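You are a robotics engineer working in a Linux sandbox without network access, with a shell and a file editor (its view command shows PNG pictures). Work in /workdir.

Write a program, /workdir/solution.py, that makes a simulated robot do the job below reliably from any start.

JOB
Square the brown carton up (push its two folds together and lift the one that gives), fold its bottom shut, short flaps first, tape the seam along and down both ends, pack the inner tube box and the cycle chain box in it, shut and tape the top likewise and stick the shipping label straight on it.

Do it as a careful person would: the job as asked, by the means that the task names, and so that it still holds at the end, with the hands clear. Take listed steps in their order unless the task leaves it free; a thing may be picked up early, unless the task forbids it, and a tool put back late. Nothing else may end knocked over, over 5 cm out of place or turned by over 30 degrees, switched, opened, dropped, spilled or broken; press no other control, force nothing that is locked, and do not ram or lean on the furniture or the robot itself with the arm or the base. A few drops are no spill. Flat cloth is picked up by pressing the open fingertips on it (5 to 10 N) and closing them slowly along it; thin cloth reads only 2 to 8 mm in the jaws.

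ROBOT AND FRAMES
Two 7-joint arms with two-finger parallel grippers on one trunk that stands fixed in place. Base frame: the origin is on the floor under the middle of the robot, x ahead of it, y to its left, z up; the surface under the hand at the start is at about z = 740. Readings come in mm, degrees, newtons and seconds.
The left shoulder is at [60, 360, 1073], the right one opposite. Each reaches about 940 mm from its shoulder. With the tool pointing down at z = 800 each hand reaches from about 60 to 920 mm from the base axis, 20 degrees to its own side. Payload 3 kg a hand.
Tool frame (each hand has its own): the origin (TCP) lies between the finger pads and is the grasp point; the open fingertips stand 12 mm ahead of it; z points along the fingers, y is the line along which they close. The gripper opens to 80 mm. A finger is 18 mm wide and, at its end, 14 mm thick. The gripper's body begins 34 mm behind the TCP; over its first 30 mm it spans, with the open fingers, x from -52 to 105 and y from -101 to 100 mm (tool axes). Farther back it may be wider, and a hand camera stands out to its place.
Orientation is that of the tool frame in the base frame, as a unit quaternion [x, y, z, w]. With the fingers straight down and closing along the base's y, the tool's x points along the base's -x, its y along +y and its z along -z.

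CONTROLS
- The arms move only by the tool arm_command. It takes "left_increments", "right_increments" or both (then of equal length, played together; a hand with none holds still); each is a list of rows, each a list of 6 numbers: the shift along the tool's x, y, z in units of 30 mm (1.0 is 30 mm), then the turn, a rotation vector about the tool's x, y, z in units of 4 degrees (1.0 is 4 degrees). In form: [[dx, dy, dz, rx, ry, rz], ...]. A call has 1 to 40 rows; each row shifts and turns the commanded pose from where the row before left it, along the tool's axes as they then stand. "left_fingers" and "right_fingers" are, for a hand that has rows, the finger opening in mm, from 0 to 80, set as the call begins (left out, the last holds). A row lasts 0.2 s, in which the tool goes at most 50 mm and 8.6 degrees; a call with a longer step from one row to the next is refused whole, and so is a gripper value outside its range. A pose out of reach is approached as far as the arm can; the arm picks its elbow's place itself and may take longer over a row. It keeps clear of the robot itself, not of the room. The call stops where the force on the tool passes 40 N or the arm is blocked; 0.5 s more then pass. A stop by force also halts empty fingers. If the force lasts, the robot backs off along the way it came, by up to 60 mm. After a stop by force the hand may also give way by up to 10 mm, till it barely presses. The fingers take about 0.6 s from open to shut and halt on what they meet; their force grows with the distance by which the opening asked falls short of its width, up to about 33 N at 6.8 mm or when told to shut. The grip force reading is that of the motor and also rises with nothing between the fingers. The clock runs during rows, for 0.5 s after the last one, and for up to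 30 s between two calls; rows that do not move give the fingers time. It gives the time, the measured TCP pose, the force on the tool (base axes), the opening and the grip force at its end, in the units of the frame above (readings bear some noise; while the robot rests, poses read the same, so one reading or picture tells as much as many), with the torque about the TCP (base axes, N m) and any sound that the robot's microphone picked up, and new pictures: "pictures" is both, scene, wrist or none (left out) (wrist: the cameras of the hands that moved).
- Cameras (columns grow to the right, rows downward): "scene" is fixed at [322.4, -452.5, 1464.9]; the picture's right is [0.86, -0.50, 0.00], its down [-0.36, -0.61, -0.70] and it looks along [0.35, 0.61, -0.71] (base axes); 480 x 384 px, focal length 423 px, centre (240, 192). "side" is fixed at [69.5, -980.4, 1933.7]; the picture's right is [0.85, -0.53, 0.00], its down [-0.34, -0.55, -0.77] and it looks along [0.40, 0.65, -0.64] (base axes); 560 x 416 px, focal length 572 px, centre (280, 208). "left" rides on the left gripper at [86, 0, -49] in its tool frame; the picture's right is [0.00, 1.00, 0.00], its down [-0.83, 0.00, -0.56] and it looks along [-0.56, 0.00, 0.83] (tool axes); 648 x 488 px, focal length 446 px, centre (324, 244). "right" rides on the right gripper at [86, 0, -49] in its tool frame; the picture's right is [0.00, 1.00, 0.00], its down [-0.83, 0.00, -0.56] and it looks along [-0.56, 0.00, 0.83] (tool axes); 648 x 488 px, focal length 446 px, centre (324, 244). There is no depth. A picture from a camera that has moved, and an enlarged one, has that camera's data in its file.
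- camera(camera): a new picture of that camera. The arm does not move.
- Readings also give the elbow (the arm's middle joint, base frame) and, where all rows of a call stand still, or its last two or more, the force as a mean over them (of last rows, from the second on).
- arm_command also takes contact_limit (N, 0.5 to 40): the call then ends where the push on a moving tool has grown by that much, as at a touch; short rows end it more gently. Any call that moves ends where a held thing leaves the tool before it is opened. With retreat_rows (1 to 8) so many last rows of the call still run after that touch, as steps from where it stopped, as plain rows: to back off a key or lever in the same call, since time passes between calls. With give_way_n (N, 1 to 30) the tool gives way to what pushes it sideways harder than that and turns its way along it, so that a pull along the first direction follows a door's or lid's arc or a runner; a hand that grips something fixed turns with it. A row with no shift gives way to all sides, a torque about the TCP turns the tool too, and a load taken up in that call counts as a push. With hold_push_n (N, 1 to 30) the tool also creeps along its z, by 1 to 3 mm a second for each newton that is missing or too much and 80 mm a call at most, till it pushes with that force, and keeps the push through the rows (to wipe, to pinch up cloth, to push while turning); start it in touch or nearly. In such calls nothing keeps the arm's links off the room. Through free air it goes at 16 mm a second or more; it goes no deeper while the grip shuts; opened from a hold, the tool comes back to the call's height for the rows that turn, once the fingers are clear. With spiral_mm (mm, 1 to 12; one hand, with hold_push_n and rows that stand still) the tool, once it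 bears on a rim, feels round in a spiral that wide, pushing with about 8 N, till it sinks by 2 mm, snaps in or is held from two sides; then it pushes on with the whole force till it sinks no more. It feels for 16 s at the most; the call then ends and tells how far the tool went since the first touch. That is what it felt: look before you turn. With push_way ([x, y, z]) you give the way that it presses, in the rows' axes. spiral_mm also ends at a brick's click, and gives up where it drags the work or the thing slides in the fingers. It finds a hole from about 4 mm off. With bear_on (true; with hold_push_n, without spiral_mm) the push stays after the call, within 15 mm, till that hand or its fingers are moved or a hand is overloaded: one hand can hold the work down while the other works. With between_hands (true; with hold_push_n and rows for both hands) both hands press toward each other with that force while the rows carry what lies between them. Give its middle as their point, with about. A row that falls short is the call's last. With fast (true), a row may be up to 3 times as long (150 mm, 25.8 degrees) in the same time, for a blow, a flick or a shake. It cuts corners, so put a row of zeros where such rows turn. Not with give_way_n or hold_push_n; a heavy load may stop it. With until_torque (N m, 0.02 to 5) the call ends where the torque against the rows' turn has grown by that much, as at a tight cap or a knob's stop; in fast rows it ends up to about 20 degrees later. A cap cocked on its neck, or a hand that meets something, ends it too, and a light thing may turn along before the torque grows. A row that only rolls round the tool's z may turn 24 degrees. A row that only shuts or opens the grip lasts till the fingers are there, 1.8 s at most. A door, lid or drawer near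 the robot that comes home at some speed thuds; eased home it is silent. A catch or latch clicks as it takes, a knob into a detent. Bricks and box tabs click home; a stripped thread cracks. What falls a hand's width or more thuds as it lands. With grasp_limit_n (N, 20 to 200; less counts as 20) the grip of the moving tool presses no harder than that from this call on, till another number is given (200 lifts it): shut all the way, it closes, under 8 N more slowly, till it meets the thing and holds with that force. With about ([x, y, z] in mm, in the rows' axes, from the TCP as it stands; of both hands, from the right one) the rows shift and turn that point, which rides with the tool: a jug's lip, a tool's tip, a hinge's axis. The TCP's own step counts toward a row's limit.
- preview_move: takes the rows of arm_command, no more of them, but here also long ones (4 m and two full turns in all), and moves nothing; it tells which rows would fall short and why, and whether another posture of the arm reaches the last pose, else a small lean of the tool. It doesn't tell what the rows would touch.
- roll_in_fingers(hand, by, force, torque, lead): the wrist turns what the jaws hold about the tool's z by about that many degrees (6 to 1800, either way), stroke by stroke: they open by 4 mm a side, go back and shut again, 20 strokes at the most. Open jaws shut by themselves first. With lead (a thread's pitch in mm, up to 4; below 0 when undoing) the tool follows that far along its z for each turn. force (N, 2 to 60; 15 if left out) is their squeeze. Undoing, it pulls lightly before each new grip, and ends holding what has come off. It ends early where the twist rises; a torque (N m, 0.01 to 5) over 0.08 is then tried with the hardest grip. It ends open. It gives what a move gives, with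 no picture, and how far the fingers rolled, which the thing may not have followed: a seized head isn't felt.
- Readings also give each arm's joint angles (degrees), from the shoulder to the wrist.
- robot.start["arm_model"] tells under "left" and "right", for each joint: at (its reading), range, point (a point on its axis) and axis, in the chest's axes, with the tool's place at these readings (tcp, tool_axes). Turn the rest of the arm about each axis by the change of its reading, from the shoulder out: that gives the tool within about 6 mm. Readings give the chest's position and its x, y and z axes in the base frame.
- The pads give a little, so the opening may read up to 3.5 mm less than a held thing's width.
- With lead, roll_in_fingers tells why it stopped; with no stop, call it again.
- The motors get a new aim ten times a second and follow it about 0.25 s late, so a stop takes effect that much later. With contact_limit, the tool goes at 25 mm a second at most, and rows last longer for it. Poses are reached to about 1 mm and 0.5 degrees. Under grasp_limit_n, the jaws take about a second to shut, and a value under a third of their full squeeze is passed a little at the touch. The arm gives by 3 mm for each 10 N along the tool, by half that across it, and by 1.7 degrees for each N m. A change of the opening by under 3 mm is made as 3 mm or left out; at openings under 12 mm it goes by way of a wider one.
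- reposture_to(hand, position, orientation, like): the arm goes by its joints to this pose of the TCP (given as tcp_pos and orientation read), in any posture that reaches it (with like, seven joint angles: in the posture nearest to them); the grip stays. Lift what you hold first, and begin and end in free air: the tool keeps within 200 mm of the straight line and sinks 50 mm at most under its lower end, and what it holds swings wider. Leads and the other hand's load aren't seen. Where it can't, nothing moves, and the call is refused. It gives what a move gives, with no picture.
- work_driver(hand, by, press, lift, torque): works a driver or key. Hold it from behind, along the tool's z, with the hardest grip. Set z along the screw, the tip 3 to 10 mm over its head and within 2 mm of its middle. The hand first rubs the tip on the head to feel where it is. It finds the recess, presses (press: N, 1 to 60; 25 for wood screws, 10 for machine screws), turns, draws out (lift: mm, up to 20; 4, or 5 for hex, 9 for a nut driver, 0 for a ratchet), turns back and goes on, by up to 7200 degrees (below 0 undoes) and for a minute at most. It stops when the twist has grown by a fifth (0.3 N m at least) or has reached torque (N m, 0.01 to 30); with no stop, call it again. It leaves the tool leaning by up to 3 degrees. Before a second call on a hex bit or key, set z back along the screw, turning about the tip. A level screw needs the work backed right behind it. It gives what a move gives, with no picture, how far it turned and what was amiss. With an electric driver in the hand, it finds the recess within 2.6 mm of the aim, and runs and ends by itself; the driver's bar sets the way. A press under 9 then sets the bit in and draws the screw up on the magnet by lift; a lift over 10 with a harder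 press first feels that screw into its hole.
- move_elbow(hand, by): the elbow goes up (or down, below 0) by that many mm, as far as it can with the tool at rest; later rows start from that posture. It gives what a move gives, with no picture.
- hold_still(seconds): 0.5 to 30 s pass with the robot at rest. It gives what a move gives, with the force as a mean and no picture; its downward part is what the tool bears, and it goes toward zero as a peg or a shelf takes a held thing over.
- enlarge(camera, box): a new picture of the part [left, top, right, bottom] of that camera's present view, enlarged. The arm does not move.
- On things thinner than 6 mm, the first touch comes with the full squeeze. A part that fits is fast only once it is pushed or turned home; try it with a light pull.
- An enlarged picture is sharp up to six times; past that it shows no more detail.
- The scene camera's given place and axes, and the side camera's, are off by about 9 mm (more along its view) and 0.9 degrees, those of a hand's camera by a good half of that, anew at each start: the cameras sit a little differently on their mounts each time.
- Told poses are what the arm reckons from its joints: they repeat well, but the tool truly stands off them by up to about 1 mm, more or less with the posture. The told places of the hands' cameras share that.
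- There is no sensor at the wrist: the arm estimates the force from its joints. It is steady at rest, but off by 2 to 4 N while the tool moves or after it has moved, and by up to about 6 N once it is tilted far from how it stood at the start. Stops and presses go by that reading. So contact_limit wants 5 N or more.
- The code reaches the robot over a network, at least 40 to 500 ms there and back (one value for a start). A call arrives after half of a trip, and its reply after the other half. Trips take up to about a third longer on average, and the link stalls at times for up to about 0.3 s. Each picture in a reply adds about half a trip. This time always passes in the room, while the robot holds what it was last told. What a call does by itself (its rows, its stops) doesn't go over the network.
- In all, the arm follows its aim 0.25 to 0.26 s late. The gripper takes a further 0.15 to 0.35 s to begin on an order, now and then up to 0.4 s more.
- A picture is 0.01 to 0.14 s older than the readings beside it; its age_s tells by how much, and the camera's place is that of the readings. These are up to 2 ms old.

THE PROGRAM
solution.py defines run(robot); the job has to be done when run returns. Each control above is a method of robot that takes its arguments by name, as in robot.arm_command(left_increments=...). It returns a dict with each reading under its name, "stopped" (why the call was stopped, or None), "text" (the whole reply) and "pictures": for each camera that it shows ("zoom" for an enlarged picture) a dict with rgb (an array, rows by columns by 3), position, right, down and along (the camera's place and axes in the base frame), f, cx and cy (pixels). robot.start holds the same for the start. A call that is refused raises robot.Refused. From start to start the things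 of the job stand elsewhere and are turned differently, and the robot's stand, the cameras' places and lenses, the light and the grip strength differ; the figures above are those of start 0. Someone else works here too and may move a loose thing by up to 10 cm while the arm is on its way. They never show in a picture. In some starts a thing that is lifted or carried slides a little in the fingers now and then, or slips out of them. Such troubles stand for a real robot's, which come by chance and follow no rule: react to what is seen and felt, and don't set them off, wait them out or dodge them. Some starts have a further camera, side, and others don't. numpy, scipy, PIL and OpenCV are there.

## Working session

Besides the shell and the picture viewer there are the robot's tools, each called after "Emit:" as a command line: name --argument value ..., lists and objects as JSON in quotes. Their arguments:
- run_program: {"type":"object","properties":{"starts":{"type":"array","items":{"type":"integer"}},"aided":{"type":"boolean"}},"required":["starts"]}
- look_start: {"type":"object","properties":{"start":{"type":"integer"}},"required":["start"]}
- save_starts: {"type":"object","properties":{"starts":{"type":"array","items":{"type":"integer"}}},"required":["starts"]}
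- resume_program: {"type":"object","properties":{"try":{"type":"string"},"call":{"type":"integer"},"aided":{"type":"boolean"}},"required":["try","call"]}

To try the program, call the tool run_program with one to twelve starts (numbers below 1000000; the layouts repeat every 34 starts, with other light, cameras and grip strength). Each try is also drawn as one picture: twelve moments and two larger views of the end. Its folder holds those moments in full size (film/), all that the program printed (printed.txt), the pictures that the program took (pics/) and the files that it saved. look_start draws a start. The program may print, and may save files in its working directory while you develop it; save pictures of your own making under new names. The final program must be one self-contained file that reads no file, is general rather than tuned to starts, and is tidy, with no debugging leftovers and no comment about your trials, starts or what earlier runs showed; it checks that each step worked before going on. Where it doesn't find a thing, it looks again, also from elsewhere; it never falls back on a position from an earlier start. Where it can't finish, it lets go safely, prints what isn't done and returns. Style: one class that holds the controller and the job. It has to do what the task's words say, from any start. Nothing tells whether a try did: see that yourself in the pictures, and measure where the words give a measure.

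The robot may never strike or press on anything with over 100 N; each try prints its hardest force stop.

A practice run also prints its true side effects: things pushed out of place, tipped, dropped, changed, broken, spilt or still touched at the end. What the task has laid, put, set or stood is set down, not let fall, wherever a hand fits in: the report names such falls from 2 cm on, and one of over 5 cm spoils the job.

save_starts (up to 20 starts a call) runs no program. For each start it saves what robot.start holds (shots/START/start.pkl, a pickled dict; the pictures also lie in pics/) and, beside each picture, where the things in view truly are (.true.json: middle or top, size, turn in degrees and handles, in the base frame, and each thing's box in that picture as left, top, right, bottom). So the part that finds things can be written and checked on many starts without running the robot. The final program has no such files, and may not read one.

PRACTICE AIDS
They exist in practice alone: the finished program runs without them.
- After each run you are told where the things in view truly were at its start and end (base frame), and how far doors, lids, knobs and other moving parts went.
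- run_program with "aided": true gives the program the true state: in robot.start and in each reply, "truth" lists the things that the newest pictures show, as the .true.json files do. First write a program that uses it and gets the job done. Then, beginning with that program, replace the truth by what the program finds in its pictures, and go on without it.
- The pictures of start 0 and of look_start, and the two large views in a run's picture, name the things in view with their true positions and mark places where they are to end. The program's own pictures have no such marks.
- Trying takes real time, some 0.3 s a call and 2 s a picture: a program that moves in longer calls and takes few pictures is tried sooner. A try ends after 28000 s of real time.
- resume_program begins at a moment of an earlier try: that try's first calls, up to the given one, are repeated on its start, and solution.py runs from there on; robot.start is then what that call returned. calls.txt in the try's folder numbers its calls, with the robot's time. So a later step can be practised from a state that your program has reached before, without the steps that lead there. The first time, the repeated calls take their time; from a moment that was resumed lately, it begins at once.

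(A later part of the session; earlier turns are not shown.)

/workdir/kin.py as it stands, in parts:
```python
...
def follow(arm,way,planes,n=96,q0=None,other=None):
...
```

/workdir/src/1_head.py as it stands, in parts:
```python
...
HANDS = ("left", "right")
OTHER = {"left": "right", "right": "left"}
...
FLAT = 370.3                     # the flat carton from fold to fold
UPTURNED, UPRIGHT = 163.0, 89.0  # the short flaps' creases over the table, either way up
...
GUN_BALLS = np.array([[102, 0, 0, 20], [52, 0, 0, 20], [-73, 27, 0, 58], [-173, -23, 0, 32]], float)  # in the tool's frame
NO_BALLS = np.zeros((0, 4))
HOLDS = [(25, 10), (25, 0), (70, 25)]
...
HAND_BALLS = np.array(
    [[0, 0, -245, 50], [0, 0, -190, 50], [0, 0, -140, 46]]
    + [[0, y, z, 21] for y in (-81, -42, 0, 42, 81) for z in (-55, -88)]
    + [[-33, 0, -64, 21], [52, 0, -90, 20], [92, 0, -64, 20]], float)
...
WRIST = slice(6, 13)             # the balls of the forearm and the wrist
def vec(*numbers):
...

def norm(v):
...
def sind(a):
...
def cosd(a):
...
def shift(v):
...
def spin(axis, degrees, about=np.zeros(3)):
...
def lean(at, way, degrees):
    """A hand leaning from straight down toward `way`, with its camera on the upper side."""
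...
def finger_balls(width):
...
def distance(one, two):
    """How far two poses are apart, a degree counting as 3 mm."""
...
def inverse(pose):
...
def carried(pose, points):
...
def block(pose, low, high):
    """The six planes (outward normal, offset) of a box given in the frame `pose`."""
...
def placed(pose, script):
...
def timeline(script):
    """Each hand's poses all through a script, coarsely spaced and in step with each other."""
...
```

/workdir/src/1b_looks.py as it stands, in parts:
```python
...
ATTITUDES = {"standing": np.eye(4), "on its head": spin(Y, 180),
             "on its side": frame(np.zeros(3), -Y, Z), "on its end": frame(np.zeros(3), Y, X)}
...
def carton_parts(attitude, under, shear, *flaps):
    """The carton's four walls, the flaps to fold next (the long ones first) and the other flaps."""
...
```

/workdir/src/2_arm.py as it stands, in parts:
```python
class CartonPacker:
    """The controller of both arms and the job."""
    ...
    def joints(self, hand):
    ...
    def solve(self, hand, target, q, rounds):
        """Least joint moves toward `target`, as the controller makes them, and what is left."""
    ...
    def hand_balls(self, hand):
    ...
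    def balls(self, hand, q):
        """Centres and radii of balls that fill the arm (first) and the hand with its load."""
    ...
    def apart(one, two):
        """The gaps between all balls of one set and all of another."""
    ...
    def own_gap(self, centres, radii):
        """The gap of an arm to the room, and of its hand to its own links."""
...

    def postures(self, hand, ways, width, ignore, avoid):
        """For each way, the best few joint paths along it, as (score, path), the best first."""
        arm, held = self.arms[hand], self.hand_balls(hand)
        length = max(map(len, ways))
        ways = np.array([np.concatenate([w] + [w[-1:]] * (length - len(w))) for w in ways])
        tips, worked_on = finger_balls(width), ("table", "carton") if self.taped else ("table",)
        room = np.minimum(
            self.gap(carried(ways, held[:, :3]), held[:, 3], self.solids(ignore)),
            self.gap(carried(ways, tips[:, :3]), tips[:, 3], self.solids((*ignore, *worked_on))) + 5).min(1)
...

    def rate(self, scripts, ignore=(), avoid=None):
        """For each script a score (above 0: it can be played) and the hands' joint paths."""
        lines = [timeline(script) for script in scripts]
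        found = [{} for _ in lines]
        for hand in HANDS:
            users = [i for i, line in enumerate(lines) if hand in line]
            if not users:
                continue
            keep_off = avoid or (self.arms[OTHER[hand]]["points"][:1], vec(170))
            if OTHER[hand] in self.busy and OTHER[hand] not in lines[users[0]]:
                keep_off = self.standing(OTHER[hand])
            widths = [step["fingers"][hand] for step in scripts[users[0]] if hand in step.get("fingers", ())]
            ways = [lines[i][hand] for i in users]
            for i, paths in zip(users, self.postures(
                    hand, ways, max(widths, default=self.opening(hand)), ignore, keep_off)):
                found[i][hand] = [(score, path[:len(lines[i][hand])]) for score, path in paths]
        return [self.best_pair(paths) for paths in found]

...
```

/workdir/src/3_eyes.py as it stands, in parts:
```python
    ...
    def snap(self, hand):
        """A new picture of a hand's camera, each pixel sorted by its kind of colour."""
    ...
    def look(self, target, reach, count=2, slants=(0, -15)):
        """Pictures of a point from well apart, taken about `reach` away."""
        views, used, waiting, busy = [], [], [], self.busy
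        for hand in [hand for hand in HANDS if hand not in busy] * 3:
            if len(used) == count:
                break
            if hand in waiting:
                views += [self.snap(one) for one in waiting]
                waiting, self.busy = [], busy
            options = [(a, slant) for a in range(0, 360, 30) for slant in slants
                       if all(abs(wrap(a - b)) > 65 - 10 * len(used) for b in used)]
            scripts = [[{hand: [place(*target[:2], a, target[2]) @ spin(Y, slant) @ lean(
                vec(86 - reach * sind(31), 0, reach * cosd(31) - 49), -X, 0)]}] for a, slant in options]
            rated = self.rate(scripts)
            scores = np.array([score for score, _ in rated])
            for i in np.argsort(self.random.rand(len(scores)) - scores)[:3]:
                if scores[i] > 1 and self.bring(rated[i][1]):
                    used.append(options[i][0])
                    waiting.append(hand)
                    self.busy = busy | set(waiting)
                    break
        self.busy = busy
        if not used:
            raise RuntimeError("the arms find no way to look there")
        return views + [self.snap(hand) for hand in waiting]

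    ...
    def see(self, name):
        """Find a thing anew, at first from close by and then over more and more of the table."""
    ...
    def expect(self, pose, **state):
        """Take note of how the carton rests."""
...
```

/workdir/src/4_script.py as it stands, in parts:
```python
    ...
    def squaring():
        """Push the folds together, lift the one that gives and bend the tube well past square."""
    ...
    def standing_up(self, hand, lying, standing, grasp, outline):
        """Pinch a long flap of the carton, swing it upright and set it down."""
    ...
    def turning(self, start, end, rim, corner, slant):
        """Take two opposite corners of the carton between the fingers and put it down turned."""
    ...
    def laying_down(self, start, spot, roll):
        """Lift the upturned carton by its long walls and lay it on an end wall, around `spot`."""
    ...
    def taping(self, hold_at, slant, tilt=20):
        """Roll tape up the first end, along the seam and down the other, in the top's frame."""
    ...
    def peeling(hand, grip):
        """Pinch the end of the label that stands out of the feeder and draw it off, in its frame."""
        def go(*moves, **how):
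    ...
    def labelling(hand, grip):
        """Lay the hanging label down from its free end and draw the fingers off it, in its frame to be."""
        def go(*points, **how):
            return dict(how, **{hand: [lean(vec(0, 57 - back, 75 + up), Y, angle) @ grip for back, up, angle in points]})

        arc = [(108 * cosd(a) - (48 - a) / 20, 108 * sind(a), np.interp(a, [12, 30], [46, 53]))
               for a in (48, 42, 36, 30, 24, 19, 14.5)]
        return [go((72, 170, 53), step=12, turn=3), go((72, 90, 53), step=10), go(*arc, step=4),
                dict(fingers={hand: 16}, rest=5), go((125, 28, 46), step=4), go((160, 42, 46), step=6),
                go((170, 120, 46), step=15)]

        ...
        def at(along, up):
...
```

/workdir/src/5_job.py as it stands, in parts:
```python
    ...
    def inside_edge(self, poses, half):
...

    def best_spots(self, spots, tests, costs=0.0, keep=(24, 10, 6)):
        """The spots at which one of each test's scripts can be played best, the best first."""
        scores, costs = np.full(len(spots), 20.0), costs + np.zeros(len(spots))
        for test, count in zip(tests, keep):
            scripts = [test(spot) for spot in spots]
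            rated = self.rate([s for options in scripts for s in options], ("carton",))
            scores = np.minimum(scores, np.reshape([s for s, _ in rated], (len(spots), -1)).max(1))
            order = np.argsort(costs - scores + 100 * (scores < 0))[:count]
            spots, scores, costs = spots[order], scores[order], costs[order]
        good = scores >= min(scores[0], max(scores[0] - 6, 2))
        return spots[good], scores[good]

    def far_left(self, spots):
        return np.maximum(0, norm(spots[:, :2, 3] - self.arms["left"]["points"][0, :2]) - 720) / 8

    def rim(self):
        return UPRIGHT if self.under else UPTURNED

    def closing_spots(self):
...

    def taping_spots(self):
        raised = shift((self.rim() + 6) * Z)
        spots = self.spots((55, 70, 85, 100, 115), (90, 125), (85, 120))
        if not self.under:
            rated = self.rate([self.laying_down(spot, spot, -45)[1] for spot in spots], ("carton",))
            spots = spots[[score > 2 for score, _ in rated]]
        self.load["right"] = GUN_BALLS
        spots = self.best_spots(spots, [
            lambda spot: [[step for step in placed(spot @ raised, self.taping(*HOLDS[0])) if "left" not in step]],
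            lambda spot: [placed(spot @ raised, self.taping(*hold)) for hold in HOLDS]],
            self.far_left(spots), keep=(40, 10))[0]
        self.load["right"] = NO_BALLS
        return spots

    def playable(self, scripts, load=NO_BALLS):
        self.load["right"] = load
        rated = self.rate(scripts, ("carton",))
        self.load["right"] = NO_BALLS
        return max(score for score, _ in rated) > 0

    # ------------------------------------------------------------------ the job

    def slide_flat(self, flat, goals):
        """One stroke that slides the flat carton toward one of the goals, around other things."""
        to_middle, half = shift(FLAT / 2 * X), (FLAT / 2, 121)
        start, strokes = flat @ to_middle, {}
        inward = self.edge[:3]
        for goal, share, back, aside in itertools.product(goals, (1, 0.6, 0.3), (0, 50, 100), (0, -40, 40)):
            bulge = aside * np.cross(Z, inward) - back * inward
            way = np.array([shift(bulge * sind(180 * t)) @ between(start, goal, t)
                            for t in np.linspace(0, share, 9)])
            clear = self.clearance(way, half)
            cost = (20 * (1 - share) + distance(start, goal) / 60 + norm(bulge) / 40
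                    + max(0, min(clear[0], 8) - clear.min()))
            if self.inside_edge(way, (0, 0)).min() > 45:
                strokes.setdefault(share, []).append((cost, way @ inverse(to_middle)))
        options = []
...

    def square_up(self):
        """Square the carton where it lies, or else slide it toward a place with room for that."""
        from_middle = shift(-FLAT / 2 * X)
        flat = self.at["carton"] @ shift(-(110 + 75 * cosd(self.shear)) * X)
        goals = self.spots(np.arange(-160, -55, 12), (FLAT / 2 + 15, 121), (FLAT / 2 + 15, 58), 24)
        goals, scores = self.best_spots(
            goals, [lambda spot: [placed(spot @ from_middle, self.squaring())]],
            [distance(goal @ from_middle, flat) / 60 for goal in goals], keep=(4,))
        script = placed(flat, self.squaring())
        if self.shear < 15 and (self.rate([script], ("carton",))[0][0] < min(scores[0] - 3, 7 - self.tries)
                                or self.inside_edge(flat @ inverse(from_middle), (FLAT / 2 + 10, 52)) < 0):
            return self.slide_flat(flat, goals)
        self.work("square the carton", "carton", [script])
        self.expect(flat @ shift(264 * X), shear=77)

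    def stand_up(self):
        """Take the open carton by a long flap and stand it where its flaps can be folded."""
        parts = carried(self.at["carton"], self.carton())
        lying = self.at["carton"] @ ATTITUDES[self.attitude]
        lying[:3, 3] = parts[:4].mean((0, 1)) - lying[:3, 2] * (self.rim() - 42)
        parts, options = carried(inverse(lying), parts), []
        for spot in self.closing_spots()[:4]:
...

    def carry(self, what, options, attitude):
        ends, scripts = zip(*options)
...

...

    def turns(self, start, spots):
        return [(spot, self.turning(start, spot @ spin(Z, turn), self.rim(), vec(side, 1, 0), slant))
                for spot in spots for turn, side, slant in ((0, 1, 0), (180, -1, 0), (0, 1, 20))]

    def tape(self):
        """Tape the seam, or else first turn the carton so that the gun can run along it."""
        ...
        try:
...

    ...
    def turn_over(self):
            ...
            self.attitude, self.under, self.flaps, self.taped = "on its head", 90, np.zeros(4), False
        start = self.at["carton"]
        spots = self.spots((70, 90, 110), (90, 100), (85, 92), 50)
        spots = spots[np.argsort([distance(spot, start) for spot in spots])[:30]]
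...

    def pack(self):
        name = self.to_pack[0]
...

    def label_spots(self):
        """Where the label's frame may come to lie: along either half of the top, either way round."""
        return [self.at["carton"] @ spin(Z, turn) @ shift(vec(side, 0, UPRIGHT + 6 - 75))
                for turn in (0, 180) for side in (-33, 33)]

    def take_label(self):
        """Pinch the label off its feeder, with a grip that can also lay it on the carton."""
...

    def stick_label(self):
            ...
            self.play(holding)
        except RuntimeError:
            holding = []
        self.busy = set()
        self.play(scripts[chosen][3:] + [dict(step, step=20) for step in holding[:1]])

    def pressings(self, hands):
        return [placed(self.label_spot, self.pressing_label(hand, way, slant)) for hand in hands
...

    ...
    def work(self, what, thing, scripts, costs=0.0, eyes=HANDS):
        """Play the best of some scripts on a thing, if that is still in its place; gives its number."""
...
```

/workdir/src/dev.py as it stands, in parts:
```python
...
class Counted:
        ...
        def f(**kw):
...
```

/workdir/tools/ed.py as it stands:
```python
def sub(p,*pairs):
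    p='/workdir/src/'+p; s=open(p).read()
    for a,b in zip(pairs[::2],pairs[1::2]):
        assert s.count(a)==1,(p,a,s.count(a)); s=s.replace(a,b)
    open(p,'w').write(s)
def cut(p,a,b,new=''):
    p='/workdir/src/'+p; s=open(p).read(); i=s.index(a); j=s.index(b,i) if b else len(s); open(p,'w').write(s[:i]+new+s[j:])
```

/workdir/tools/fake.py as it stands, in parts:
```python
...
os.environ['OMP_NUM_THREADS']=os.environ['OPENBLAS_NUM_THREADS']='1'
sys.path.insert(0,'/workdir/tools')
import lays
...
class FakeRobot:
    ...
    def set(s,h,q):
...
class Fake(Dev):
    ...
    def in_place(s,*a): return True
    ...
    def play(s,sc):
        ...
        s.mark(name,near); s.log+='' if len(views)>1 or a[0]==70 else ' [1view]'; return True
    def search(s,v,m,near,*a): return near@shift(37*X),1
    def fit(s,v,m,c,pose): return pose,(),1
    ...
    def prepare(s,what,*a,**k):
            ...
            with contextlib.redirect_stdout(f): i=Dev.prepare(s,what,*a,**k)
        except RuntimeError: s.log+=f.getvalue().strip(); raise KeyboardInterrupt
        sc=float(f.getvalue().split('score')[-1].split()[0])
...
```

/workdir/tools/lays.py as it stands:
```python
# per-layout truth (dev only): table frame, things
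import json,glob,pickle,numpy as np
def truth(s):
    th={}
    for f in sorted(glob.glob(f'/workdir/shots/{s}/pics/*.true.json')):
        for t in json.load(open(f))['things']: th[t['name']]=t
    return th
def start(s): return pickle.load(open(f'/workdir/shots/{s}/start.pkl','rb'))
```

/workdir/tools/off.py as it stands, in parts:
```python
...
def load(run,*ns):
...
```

```bash
cd /workdir && cat > /tmp/e.py <<'E'
import sys; sys.path.insert(0,'/workdir/tools')
from ed import *
cut('5_job.py','    def taping_spots(self):','    def playable','''    def taping_spots(self):
        raised = shift((self.rim() + 6) * Z)
        spots = self.spots((55, 70, 85, 100, 115), (90, 125), (85, 120))
        self.load["right"] = GUN_BALLS
        spots, scores = self.best_spots(spots, [
            lambda spot: [[step for step in placed(spot @ raised, self.taping(*HOLDS[0])) if "left" not in step]],
            lambda spot: [placed(spot @ raised, self.taping(*hold)) for hold in HOLDS]],
            self.far_left(spots), keep=(40, 10))
        self.load["right"] = NO_BALLS
        return spots if self.under else self.laying_spots(spots, -scores)

    def laying_spots(self, spots, costs=0.0):
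        return self.best_spots(spots, [lambda spot: [script for _, script in self.lay_downs(spot, 6)]], costs)[0]

    def lay_downs(self, start, count):
        spots = self.spots((70, 90, 110), (90, 100), (85, 92), 50)
        spots = spots[np.argsort([distance(spot, start) for spot in spots])[:count]]
        return [self.laying_down(start, spot, roll) for spot in spots for roll in (-60, -45, -30)]

    def turns(self, start, spots):
        return [(spot, self.turning(start, spot @ spin(Z, turn), self.rim(), vec(side, 1, 0), slant))
                for spot in spots for turn, side, slant in ((0, 1, 0), (180, -1, 0), (0, 1, 20))]

''')
cut('5_job.py','''    def turns(self, start, spots):
        return [(spot, self.turning(start, spot @ spin(Z, turn), self.rim(), vec(side, 1, 0), slant))
                for spot in spots for turn, side, slant in ((0, 1, 0), (180, -1, 0), (0, 1, 20))]

    def tape(self)''','    def tape(self)')
cut('5_job.py','''        start = self.at["carton"]
        spots = self.spots((70, 90''','    def pack(self)','''        options = self.lay_downs(self.at["carton"], 30)
        if self.playable([script for _, script in options]):
            return self.carry("lay the carton down", options, "on its end")
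        spots = self.laying_spots(self.spots((75, 100), (90, 125), (85, 120), 50))
        self.carry("shift the carton", self.turns(self.at["carton"], spots[:8]), "on its head")

''')
sub('5_job.py','''        return UPRIGHT if self.under else UPTURNED''','''        return UPRIGHT if self.under and self.attitude != "on its head" else UPTURNED''')
E
python3 /tmp/e.py; sed -i 's/def search(s,v,m,near,\*a): return near@shift(37\*X),1/def search(s,v,m,near,*a): return near,1/' tools/fake.py; (time LOW=6 python3 tools/fake.py 0 1 12 29 24 14) 2>&1 | cut -c1-700
```

```text
0 #373 48s (198,-497|-136) (141,-552|-136) (185,-505|-15) (141,-465|85) (142,-475|90) (105,-545|0) (141,-505|85)FAILED take the label [-4.3 -4.3 -4.4 -4.4 -8.7]
    left: table 16@2 left 17@5 label 19@3 carton -8@20 | arm 5 q5 6@5/25 own 11@8 miss 0 
1 #381 52s (174,-473|-124) (130,-539|-124) (145,-505|-15) (141,-465|85) (163,-463|110) (105,-545|-0) (141,-505|85)FAILED take the label [ -7.7  -9.1  -9.1 -99.  -99. ]
    left: table 9@2 left 24@5 label 21@1 carton -15@21 | arm 4 q5 16@5/26 own 9@8 miss 0 
12 #428 45s (75,-478|-147) (90,-478|-136) (88,-557|-136) (160,-371|15) (169,-399|70) (164,-437|90) take:2 [1view] lay:1FAILED hold the label down [-99. -99. -99. -99.]
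    left: | no posture 
29 #418 40s (75,-496|-136) squa:5 (74,-575|-136) (168,-399|15) (159,-428|70) tape:3 (186,-509|90) stan:2 (161,-484|85) take:-0 Not done: taking the label and what follows it (the arms find no way to look there).
24 #43 10s (109,-481|-124) squa:4 (124,-558|-124)FAILED stand the carton up [-5.7 -5.7 -5.7 -5.7 -5.7]
    right: | arm -6 q5 0@0/16 own -10@0 miss 0 
14 #408 39s (109,-461|-125) (123,-539|-125) (160,-427|15) (159,-427|70) tape:3 (164,-437|90) (159,-484|0) pack:-1 (161,-484|85) take:-0 [1view]FAILED lay the label [-23.1 -71.  -99.  -99. ]
    right: carton 1@10 | arm -23 q5 0@10/15 own 197@11 miss 0 

real	2m13.127s
user	3m52.244s
sys	0m1.803s
```

```bash
cd /workdir && cat > /tmp/e.py <<'E'
import sys; sys.path.insert(0,'/workdir/tools')
from ed import *
cut('2_arm.py','    def postures(self','    def rate(self','''    def follow(self, hand, ways, q, solids, avoid):
        """The joint path along each way from a posture at its start, and the path's least margin."""
        arm, path, score = self.arms[hand], [], np.full(len(q), 20.0)
        for k in range(ways.shape[1]):
            before = q
            q, miss = self.solve(hand, ways[:, k], q, 3)
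            centres, radii = self.balls(hand, q)
            gap = np.minimum.reduce([self.own_gap(centres, radii), self.apart((centres, radii), avoid).min((1, 2)),
                                     self.gap(centres[:, WRIST], radii[WRIST], solids)])
            score = np.minimum.reduce([
                score, np.minimum(q - arm["low"], arm["high"] - q).min(1), q[:, 3] - 35, gap / 2,
                (45 - np.abs(q - before).max(1)) / 1.5, 30 - 10 * miss])
            path.append(q)
        return np.stack(path, 1), score

    def postures(self, hand, ways, width, ignore, avoid):
        """For each way, the best few joint paths along it, as (score, path), the best first."""
        held, solids, length = self.hand_balls(hand), self.solids(ignore), max(map(len, ways))
        ways = np.array([np.concatenate([w] + [w[-1:]] * (length - len(w))) for w in ways])
        tips, worked_on = finger_balls(width), ("table", "carton") if self.taped else ("table",)
        room = np.minimum(
            self.gap(carried(ways, held[:, :3]), held[:, 3], solids),
            self.gap(carried(ways, tips[:, :3]), tips[:, 3], self.solids((*ignore, *worked_on))) + 5).min(1) / 2
        free, usable = hand not in self.busy, np.flatnonzero(room > -6)
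        seeds = [self.joints(hand), *self.arms[hand]["seeds"][:free * max(15, 500 // max(len(usable), 1))]]
        starts, found = list(itertools.product(usable, seeds)), [[] for _ in ways]
        for _ in range(1 + free):
            if not starts:
                break
            index, q = map(np.array, zip(*starts))
            q, miss = self.solve(hand, ways[index, 0], q, 24)
            index = index[miss < 1]
            paths, scores = self.follow(hand, ways[index], q[miss < 1], solids, avoid)
            scores = np.minimum(scores, room[index])
            awkward = (norm(paths[:, 0] - self.joints(hand)) / 100
                       + np.maximum(0, np.abs(paths[:, 0, [0, 2]]) - 85).sum(1) / 15)
            for i, score, path in zip(index, scores - awkward * np.clip(scores / 12, 0.1, 1), paths):
                found[i].append((score, path))
            found = list(map(self.best_few, found))
            starts = [(i, path[0] + 18 * self.random.randn(7)) for i, paths in enumerate(found)
                      for score, path in paths[:2] * 4 if -30 < score and paths[0][0] < min(room[i] - 2, 12)]
        return found

    @staticmethod
    def best_few(paths):
        kept = []
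        for score, path in sorted(paths, key=lambda entry: -entry[0]):
            if len(kept) < 5 and all(np.abs(path[0] - other[0]).max() > 12 for _, other in kept):
                kept.append((score, path))
        return kept

''')
sub('3_eyes.py','''        if not used:
            raise RuntimeError("the arms find no way to look there")
        return views + [self.snap(hand) for hand in waiting]''','''        if not used and not busy:
            raise RuntimeError("the arms find no way to look there")
        return views + [self.snap(hand) for hand in waiting + [*busy]]''')
E
python3 /tmp/e.py; cat > /tmp/t.py <<'E'
exec(open('/workdir/tools/fake.py').read().split("if __name__")[0])
top=[block(np.eye(4),(-78.5,-113.5,0),(78.5,113.5,96))]
for aside in (0,-30,-45,-60):
  for roll in (90,-90):
    o=''
    for side in (-33,33):
      for along in (0,-20):
        grip=spin(Z,roll)@spin(Y,aside*np.sign(roll))
        w=timeline(placed(shift(vec(side,along,20)),CartonPacker.labelling('left',grip)))['left']
        c=carried(w,HAND_BALLS[:,:3]); g=(c@top[0][:,:3].T-top[0][:,3]).max(-1)-HAND_BALLS[:,3]; k,j=np.unravel_index(g.argmin(),g.shape); o+=' %4.0f b%-2d'%(g.min(),j)
    print(aside,roll,o)
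E
python3 /tmp/t.py
```

```text
0 90     0 b11   12 b9     0 b11   12 b9 
0 -90     0 b3    12 b5     0 b3    12 b5 
-30 90    -4 b11    7 b9    -4 b11    7 b9 
-30 -90    -4 b3     7 b5    -4 b3     7 b5 
-45 90    -9 b11   -7 b15   -9 b11    1 b9 
-45 -90    -9 b3     1 b5    -9 b3     1 b5 
-60 90   -26 b15  -26 b15  -16 b11   -8 b11
-60 -90   -16 b3    -8 b3   -16 b3    -8 b3 
```

```bash
cd /workdir && cat > /tmp/e.py <<'E'
import sys; sys.path.insert(0,'/workdir/tools')
from ed import *
cut('4_script.py','        arc = [(108','    @staticmethod\n    def pressing_label','''        arc = [(108 * cosd(a) - (48 - a) / 20, 108 * sind(a), np.interp(a, [36, 48], [45, 50]))
               for a in (48, 42, 36, 30, 24, 19, 14.5)]
        return [go((72, 170, 53), step=12, turn=3), go((72, 90, 53), step=10), go(*arc, step=4),
                dict(fingers={hand: 16}, rest=5), go((125, 28, 45), step=4), go((160, 42, 45), step=6),
                go((170, 120, 45), step=15)]

''')
sub('5_job.py','vec(side, 0, UPRIGHT + 6 - 75)','vec(side, -20, UPRIGHT + 6 - 75)')
cut('5_job.py','    def take_label(self):','    def pressings','''    def label_options(self, label, grips, carton):
        return [(hand, grip, placed(label, self.peeling(hand, grip)) + placed(spot, self.labelling(hand, grip)))
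                for hand, grip in grips for spot in self.label_spots(carton)]

    def take_label(self):
        """Pinch the label off its feeder, or else first move the carton to where it can be laid on."""
        label, carton = self.see("label"), self.at["carton"]
        grips = [(hand, spin(Z, roll) @ spin(Y, aside))
                 for aside in range(-60, 61, 15) for hand in HANDS for roll in (90, -90)]
        rated = self.rate([placed(label, self.peeling(*grip)) for grip in grips])
        grips = [grips[i] for i in np.argsort([-score for score, _ in rated])[:14]]
        hands, grasps, scripts = zip(*self.label_options(label, grips, carton))
        if max(score for score, _ in self.rate(scripts)) < 4 - 2 * self.tries:
            spots = self.spots(range(30, 151, 20), (90, 125), (85, 120), 70)
            spots = spots[[max(score for score, _ in self.rate([script for _, script in self.turns(carton, [spot])],
                                                               ("carton",))) > 2 for spot in spots]]
            spots = self.best_spots(spots, [lambda spot: [o[2] for o in self.label_options(label, grips[:5], spot)]])[0]
            return self.carry("turn the carton", self.turns(carton, spots[:4]), "standing")
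        chosen = self.prepare("take the label", scripts, np.array([6 * (1 - grasp[2, 2]) for grasp in grasps]))
        if not self.in_place("label", [hands[chosen]]):
            raise RuntimeError("the label is not where it was")
        self.play(scripts[chosen][:4])
        self.busy, self.label_grip = {hands[chosen]}, grasps[chosen]
        self.play(scripts[chosen][4:6])

    def stick_label(self):
        """Lay the label on the carton and let go of it, the other hand keeping it down if it gets there."""
        hand, = self.busy
        spots = self.label_spots(self.at["carton"])
        scripts = [placed(spot, self.labelling(hand, self.label_grip)) for spot in spots]
        direct = [[{hand: [self.aim[hand]]}] + script for script in scripts]
        try:
            chosen = self.prepare("carry the label over", direct)
        except RuntimeError:
            self.busy = set()
            chosen = self.prepare("bring the label over", scripts)
        finally:
            self.busy = {hand}
        self.play(scripts[chosen][:1])
        if not self.in_place("carton", [hand]):
            raise RuntimeError("the carton is not where it was")
        self.play(scripts[chosen][1:3])
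        self.label_spot = spots[chosen]
        try:
            holding = [script[:3] for script in self.pressings([OTHER[hand]])]
            holding = holding[self.prepare("hold the label down", holding)]
            self.play(holding)
        except RuntimeError:
            holding = []
        self.busy = set()
        self.play(scripts[chosen][3:] + [dict(step, step=20) for step in holding[:1]])

''')
sub('5_job.py','''    def label_spots(self):''','''    @staticmethod
    def label_spots(carton):''','[self.at["carton"] @ spin(Z, turn) @ shift(vec(side, -20','[carton @ spin(Z, turn) @ shift(vec(side, -20')
E
python3 /tmp/e.py; python3 /tmp/t.py; python3 - <<'E'
s=open('/workdir/tools/fake.py').read()
s=s.replace("except RuntimeError: s.log+=f.getvalue().strip(); raise KeyboardInterrupt","except RuntimeError:\n            if what[:5] in('hold ','carry'): s.log+=' no-'+what[:5]; raise\n            s.log+=f.getvalue().strip(); raise KeyboardInterrupt")
open('/workdir/tools/fake.py','w').write(s)
E
(time LOW=6 python3 tools/fake.py 0 1 12 29 14 27) 2>&1 | cut -c1-700
```

```text
0 90     8 b11   14 b9     8 b11   14 b9 
0 -90     8 b3    14 b5     8 b3    14 b5 
-30 90     2 b11    9 b9     2 b11    9 b9 
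-30 -90     2 b3     9 b5     2 b3     9 b5 
-45 90    -8 b15   -8 b15   -4 b11    3 b9 
-45 -90    -4 b3     3 b5    -4 b3     3 b5 
-60 90   -28 b15  -28 b15  -12 b11   -5 b9 
-60 -90   -12 b3    -5 b5   -12 b3    -5 b5 
0 #442 54s (198,-497|-136) (141,-552|-136) (185,-465|-15) (141,-465|85) (142,-475|90) (105,-505|0) (141,-505|85) take:5 carr:5 hold:3 OK
1 #474 78s (174,-473|-124) (130,-539|-124) (99,-505|0) (141,-465|85) (163,-463|110) (105,-545|-0) (141,-505|85) (161,-395|50) take:1 carr:1 hold:3 OK
12 #482 50s (75,-495|-147) (90,-478|-136) (88,-557|-136) (160,-371|15) (169,-399|70) (164,-437|90) (159,-484|0) (161,-484|85) no-hold  OK
29 #458 41s (75,-496|-136) squa:5 (74,-575|-136) (168,-399|15) (159,-428|70) tape:3 (186,-509|90) stan:3 (159,-484|0) (161,-484|85) [1view] no-hold  OK
14 #466 44s (109,-461|-125) (123,-539|-125) (160,-427|15) (159,-427|70) tape:3 (164,-437|90) pack:-1 (169,-399|70) take:4 no-hold  OK
27 #450 40s (109,-481|-127) squa:1 (120,-559|-127) stan:2 (159,-385|0) fold:4 (161,-385|85) (165,-490|70) (169,-470|0) (169,-413|85) [1view] no-hold  OK

real	2m40.821s
user	5m4.726s
sys	0m2.692s
```

```bash
cd /workdir && cat > /tmp/e.py <<'E'
import sys; sys.path.insert(0,'/workdir/tools')
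from ed import *
cut('5_job.py','    def best_spots(self','    def far_left','''    def best_spots(self, spots, tests, costs=0.0, keep=(24, 10, 6)):
        """The spots at which one of each test's scripts can be played best, the best first, and their scores."""
        scores, costs = np.full(len(spots), 20.0), costs + np.zeros(len(spots))
        if not len(spots):
            raise RuntimeError("there is no room on the table")
        for test, count in zip(tests, keep):
            scripts = [test(spot) for spot in spots]
            rated = iter(self.rate([script for options in scripts for script in options], ("carton",)))
            scores = np.minimum(scores, [max((next(rated)[0] for _ in options), default=-99) for options in scripts])
            order = np.argsort(costs - scores + 100 * (scores < 0))[:count]
            spots, scores, costs = spots[order], scores[order], costs[order]
        good = scores >= min(scores[0], max(scores[0] - 6, 2))
        return spots[good], scores[good]

''')
cut('5_job.py','    def square_up(self):','    def carry(self','''    def square_up(self):
        """Square the carton where it lies, or else slide it toward a place with room for that."""
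        middle = self.at["carton"] @ shift((FLAT / 2 - 110 - 75 * cosd(self.shear)) * X)
        to_fold, to_squared = shift(-FLAT / 2 * X), shift((264 - FLAT / 2) * X)
        squared, later = carton_parts(self.attitude, 0, 80, 0, 0, 0, 0), self.closing_spots()[:2]
        tests = [lambda spot: [placed(spot @ to_fold, self.squaring())],
                 lambda spot: [script for _, script in self.stand_ups(spot @ to_squared, squared, later)]]
        score = self.best_spots(middle[None], tests)[1][0] if self.inside_edge(middle, (FLAT / 2 + 10, 52)) > 0 else -99
        if self.shear < 15 and score < 9 - self.tries:
            goals = self.spots(np.arange(-160, -55, 12), (FLAT / 2 + 15, 121), (FLAT / 2 + 15, 58), 24)
            goals, scores = self.best_spots(goals, tests, [distance(goal, middle) / 60 for goal in goals], (30, 4))
            if score < scores[0] - 3:
                return self.slide_flat(middle, goals)
        self.work("square the carton", "carton", [placed(middle @ to_fold, self.squaring())])
        self.expect(middle @ to_squared, shear=80)

    def stand_up(self):
        self.carry("stand the carton up", self.stand_ups(self.at["carton"], self.carton(), self.closing_spots()[:4]),
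                   "standing")

''')
sub('5_job.py','''    def turns(self, start, spots):''','''    def stand_ups(self, pose, parts, spots):
        """Ways to take the open carton by a long flap and stand it on one of the spots."""
        parts, lying = carried(pose, parts), pose @ ATTITUDES[self.attitude]
        lying[:3, 3] = parts[:4].mean((0, 1)) - lying[:3, 2] * (self.rim() - 42)
        parts, options = carried(inverse(lying), parts), []
        for spot, hand, flap, way, slant, turn in itertools.product(spots, HANDS, parts[4:6], (Y, -Y), (0, 22), (0, 180)):
            grasp, standing = lean(flap.mean(0) + 25 * Z, way, slant), spot @ spin(Z, turn)
            if (lying[:3, :3] @ grasp[:3, 2])[2] < 0.1 and np.trace(lying[:3, :3].T @ standing[:3, :3]) > -0.5:
                options.append((standing, self.standing_up(hand, lying, standing, grasp, parts.reshape(-1, 3))))
        return options

    def turns(self, start, spots):''',
'''    def slide_flat(self, flat, goals):''','''    def slide_flat(self, start, goals):''',
'''        to_middle, half = shift(FLAT / 2 * X), (FLAT / 2, 121)
        start, strokes = flat @ to_middle, {}
        inward = self.edge[:3]
''','''        to_middle, half, inward, strokes = shift(FLAT / 2 * X), (FLAT / 2, 121), self.edge[:3], {}
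''')
sub('5_job.py','''            spots = self.spots(range(30, 151, 20), (90, 125), (85, 120), 70)
            spots = spots[[max(score for score, _ in self.rate([script for _, script in self.turns(carton, [spot])],
                                                               ("carton",))) > 2 for spot in spots]]
            spots = self.best_spots(spots, [lambda spot: [o[2] for o in self.label_options(label, grips[:5], spot)]])[0]
            return self.carry("turn the carton", self.turns(carton, spots[:4]), "standing")
''','''            spots = self.best_spots(self.spots(range(30, 151, 20), (90, 125), (85, 120), 70), [
                lambda spot: [script for _, script in self.turns(carton, [spot])],
                lambda spot: [script for *_, script in self.label_options(label, grips[:6], spot)]], keep=(70, 4))[0]
            return self.carry("turn the carton", self.turns(carton, spots), "standing")
''')
E
python3 /tmp/e.py; python3 tools/build.py; (LOW=5 python3 tools/fake.py > /tmp/fake.txt 2>&1 &) 
```

```text
(no output)
```

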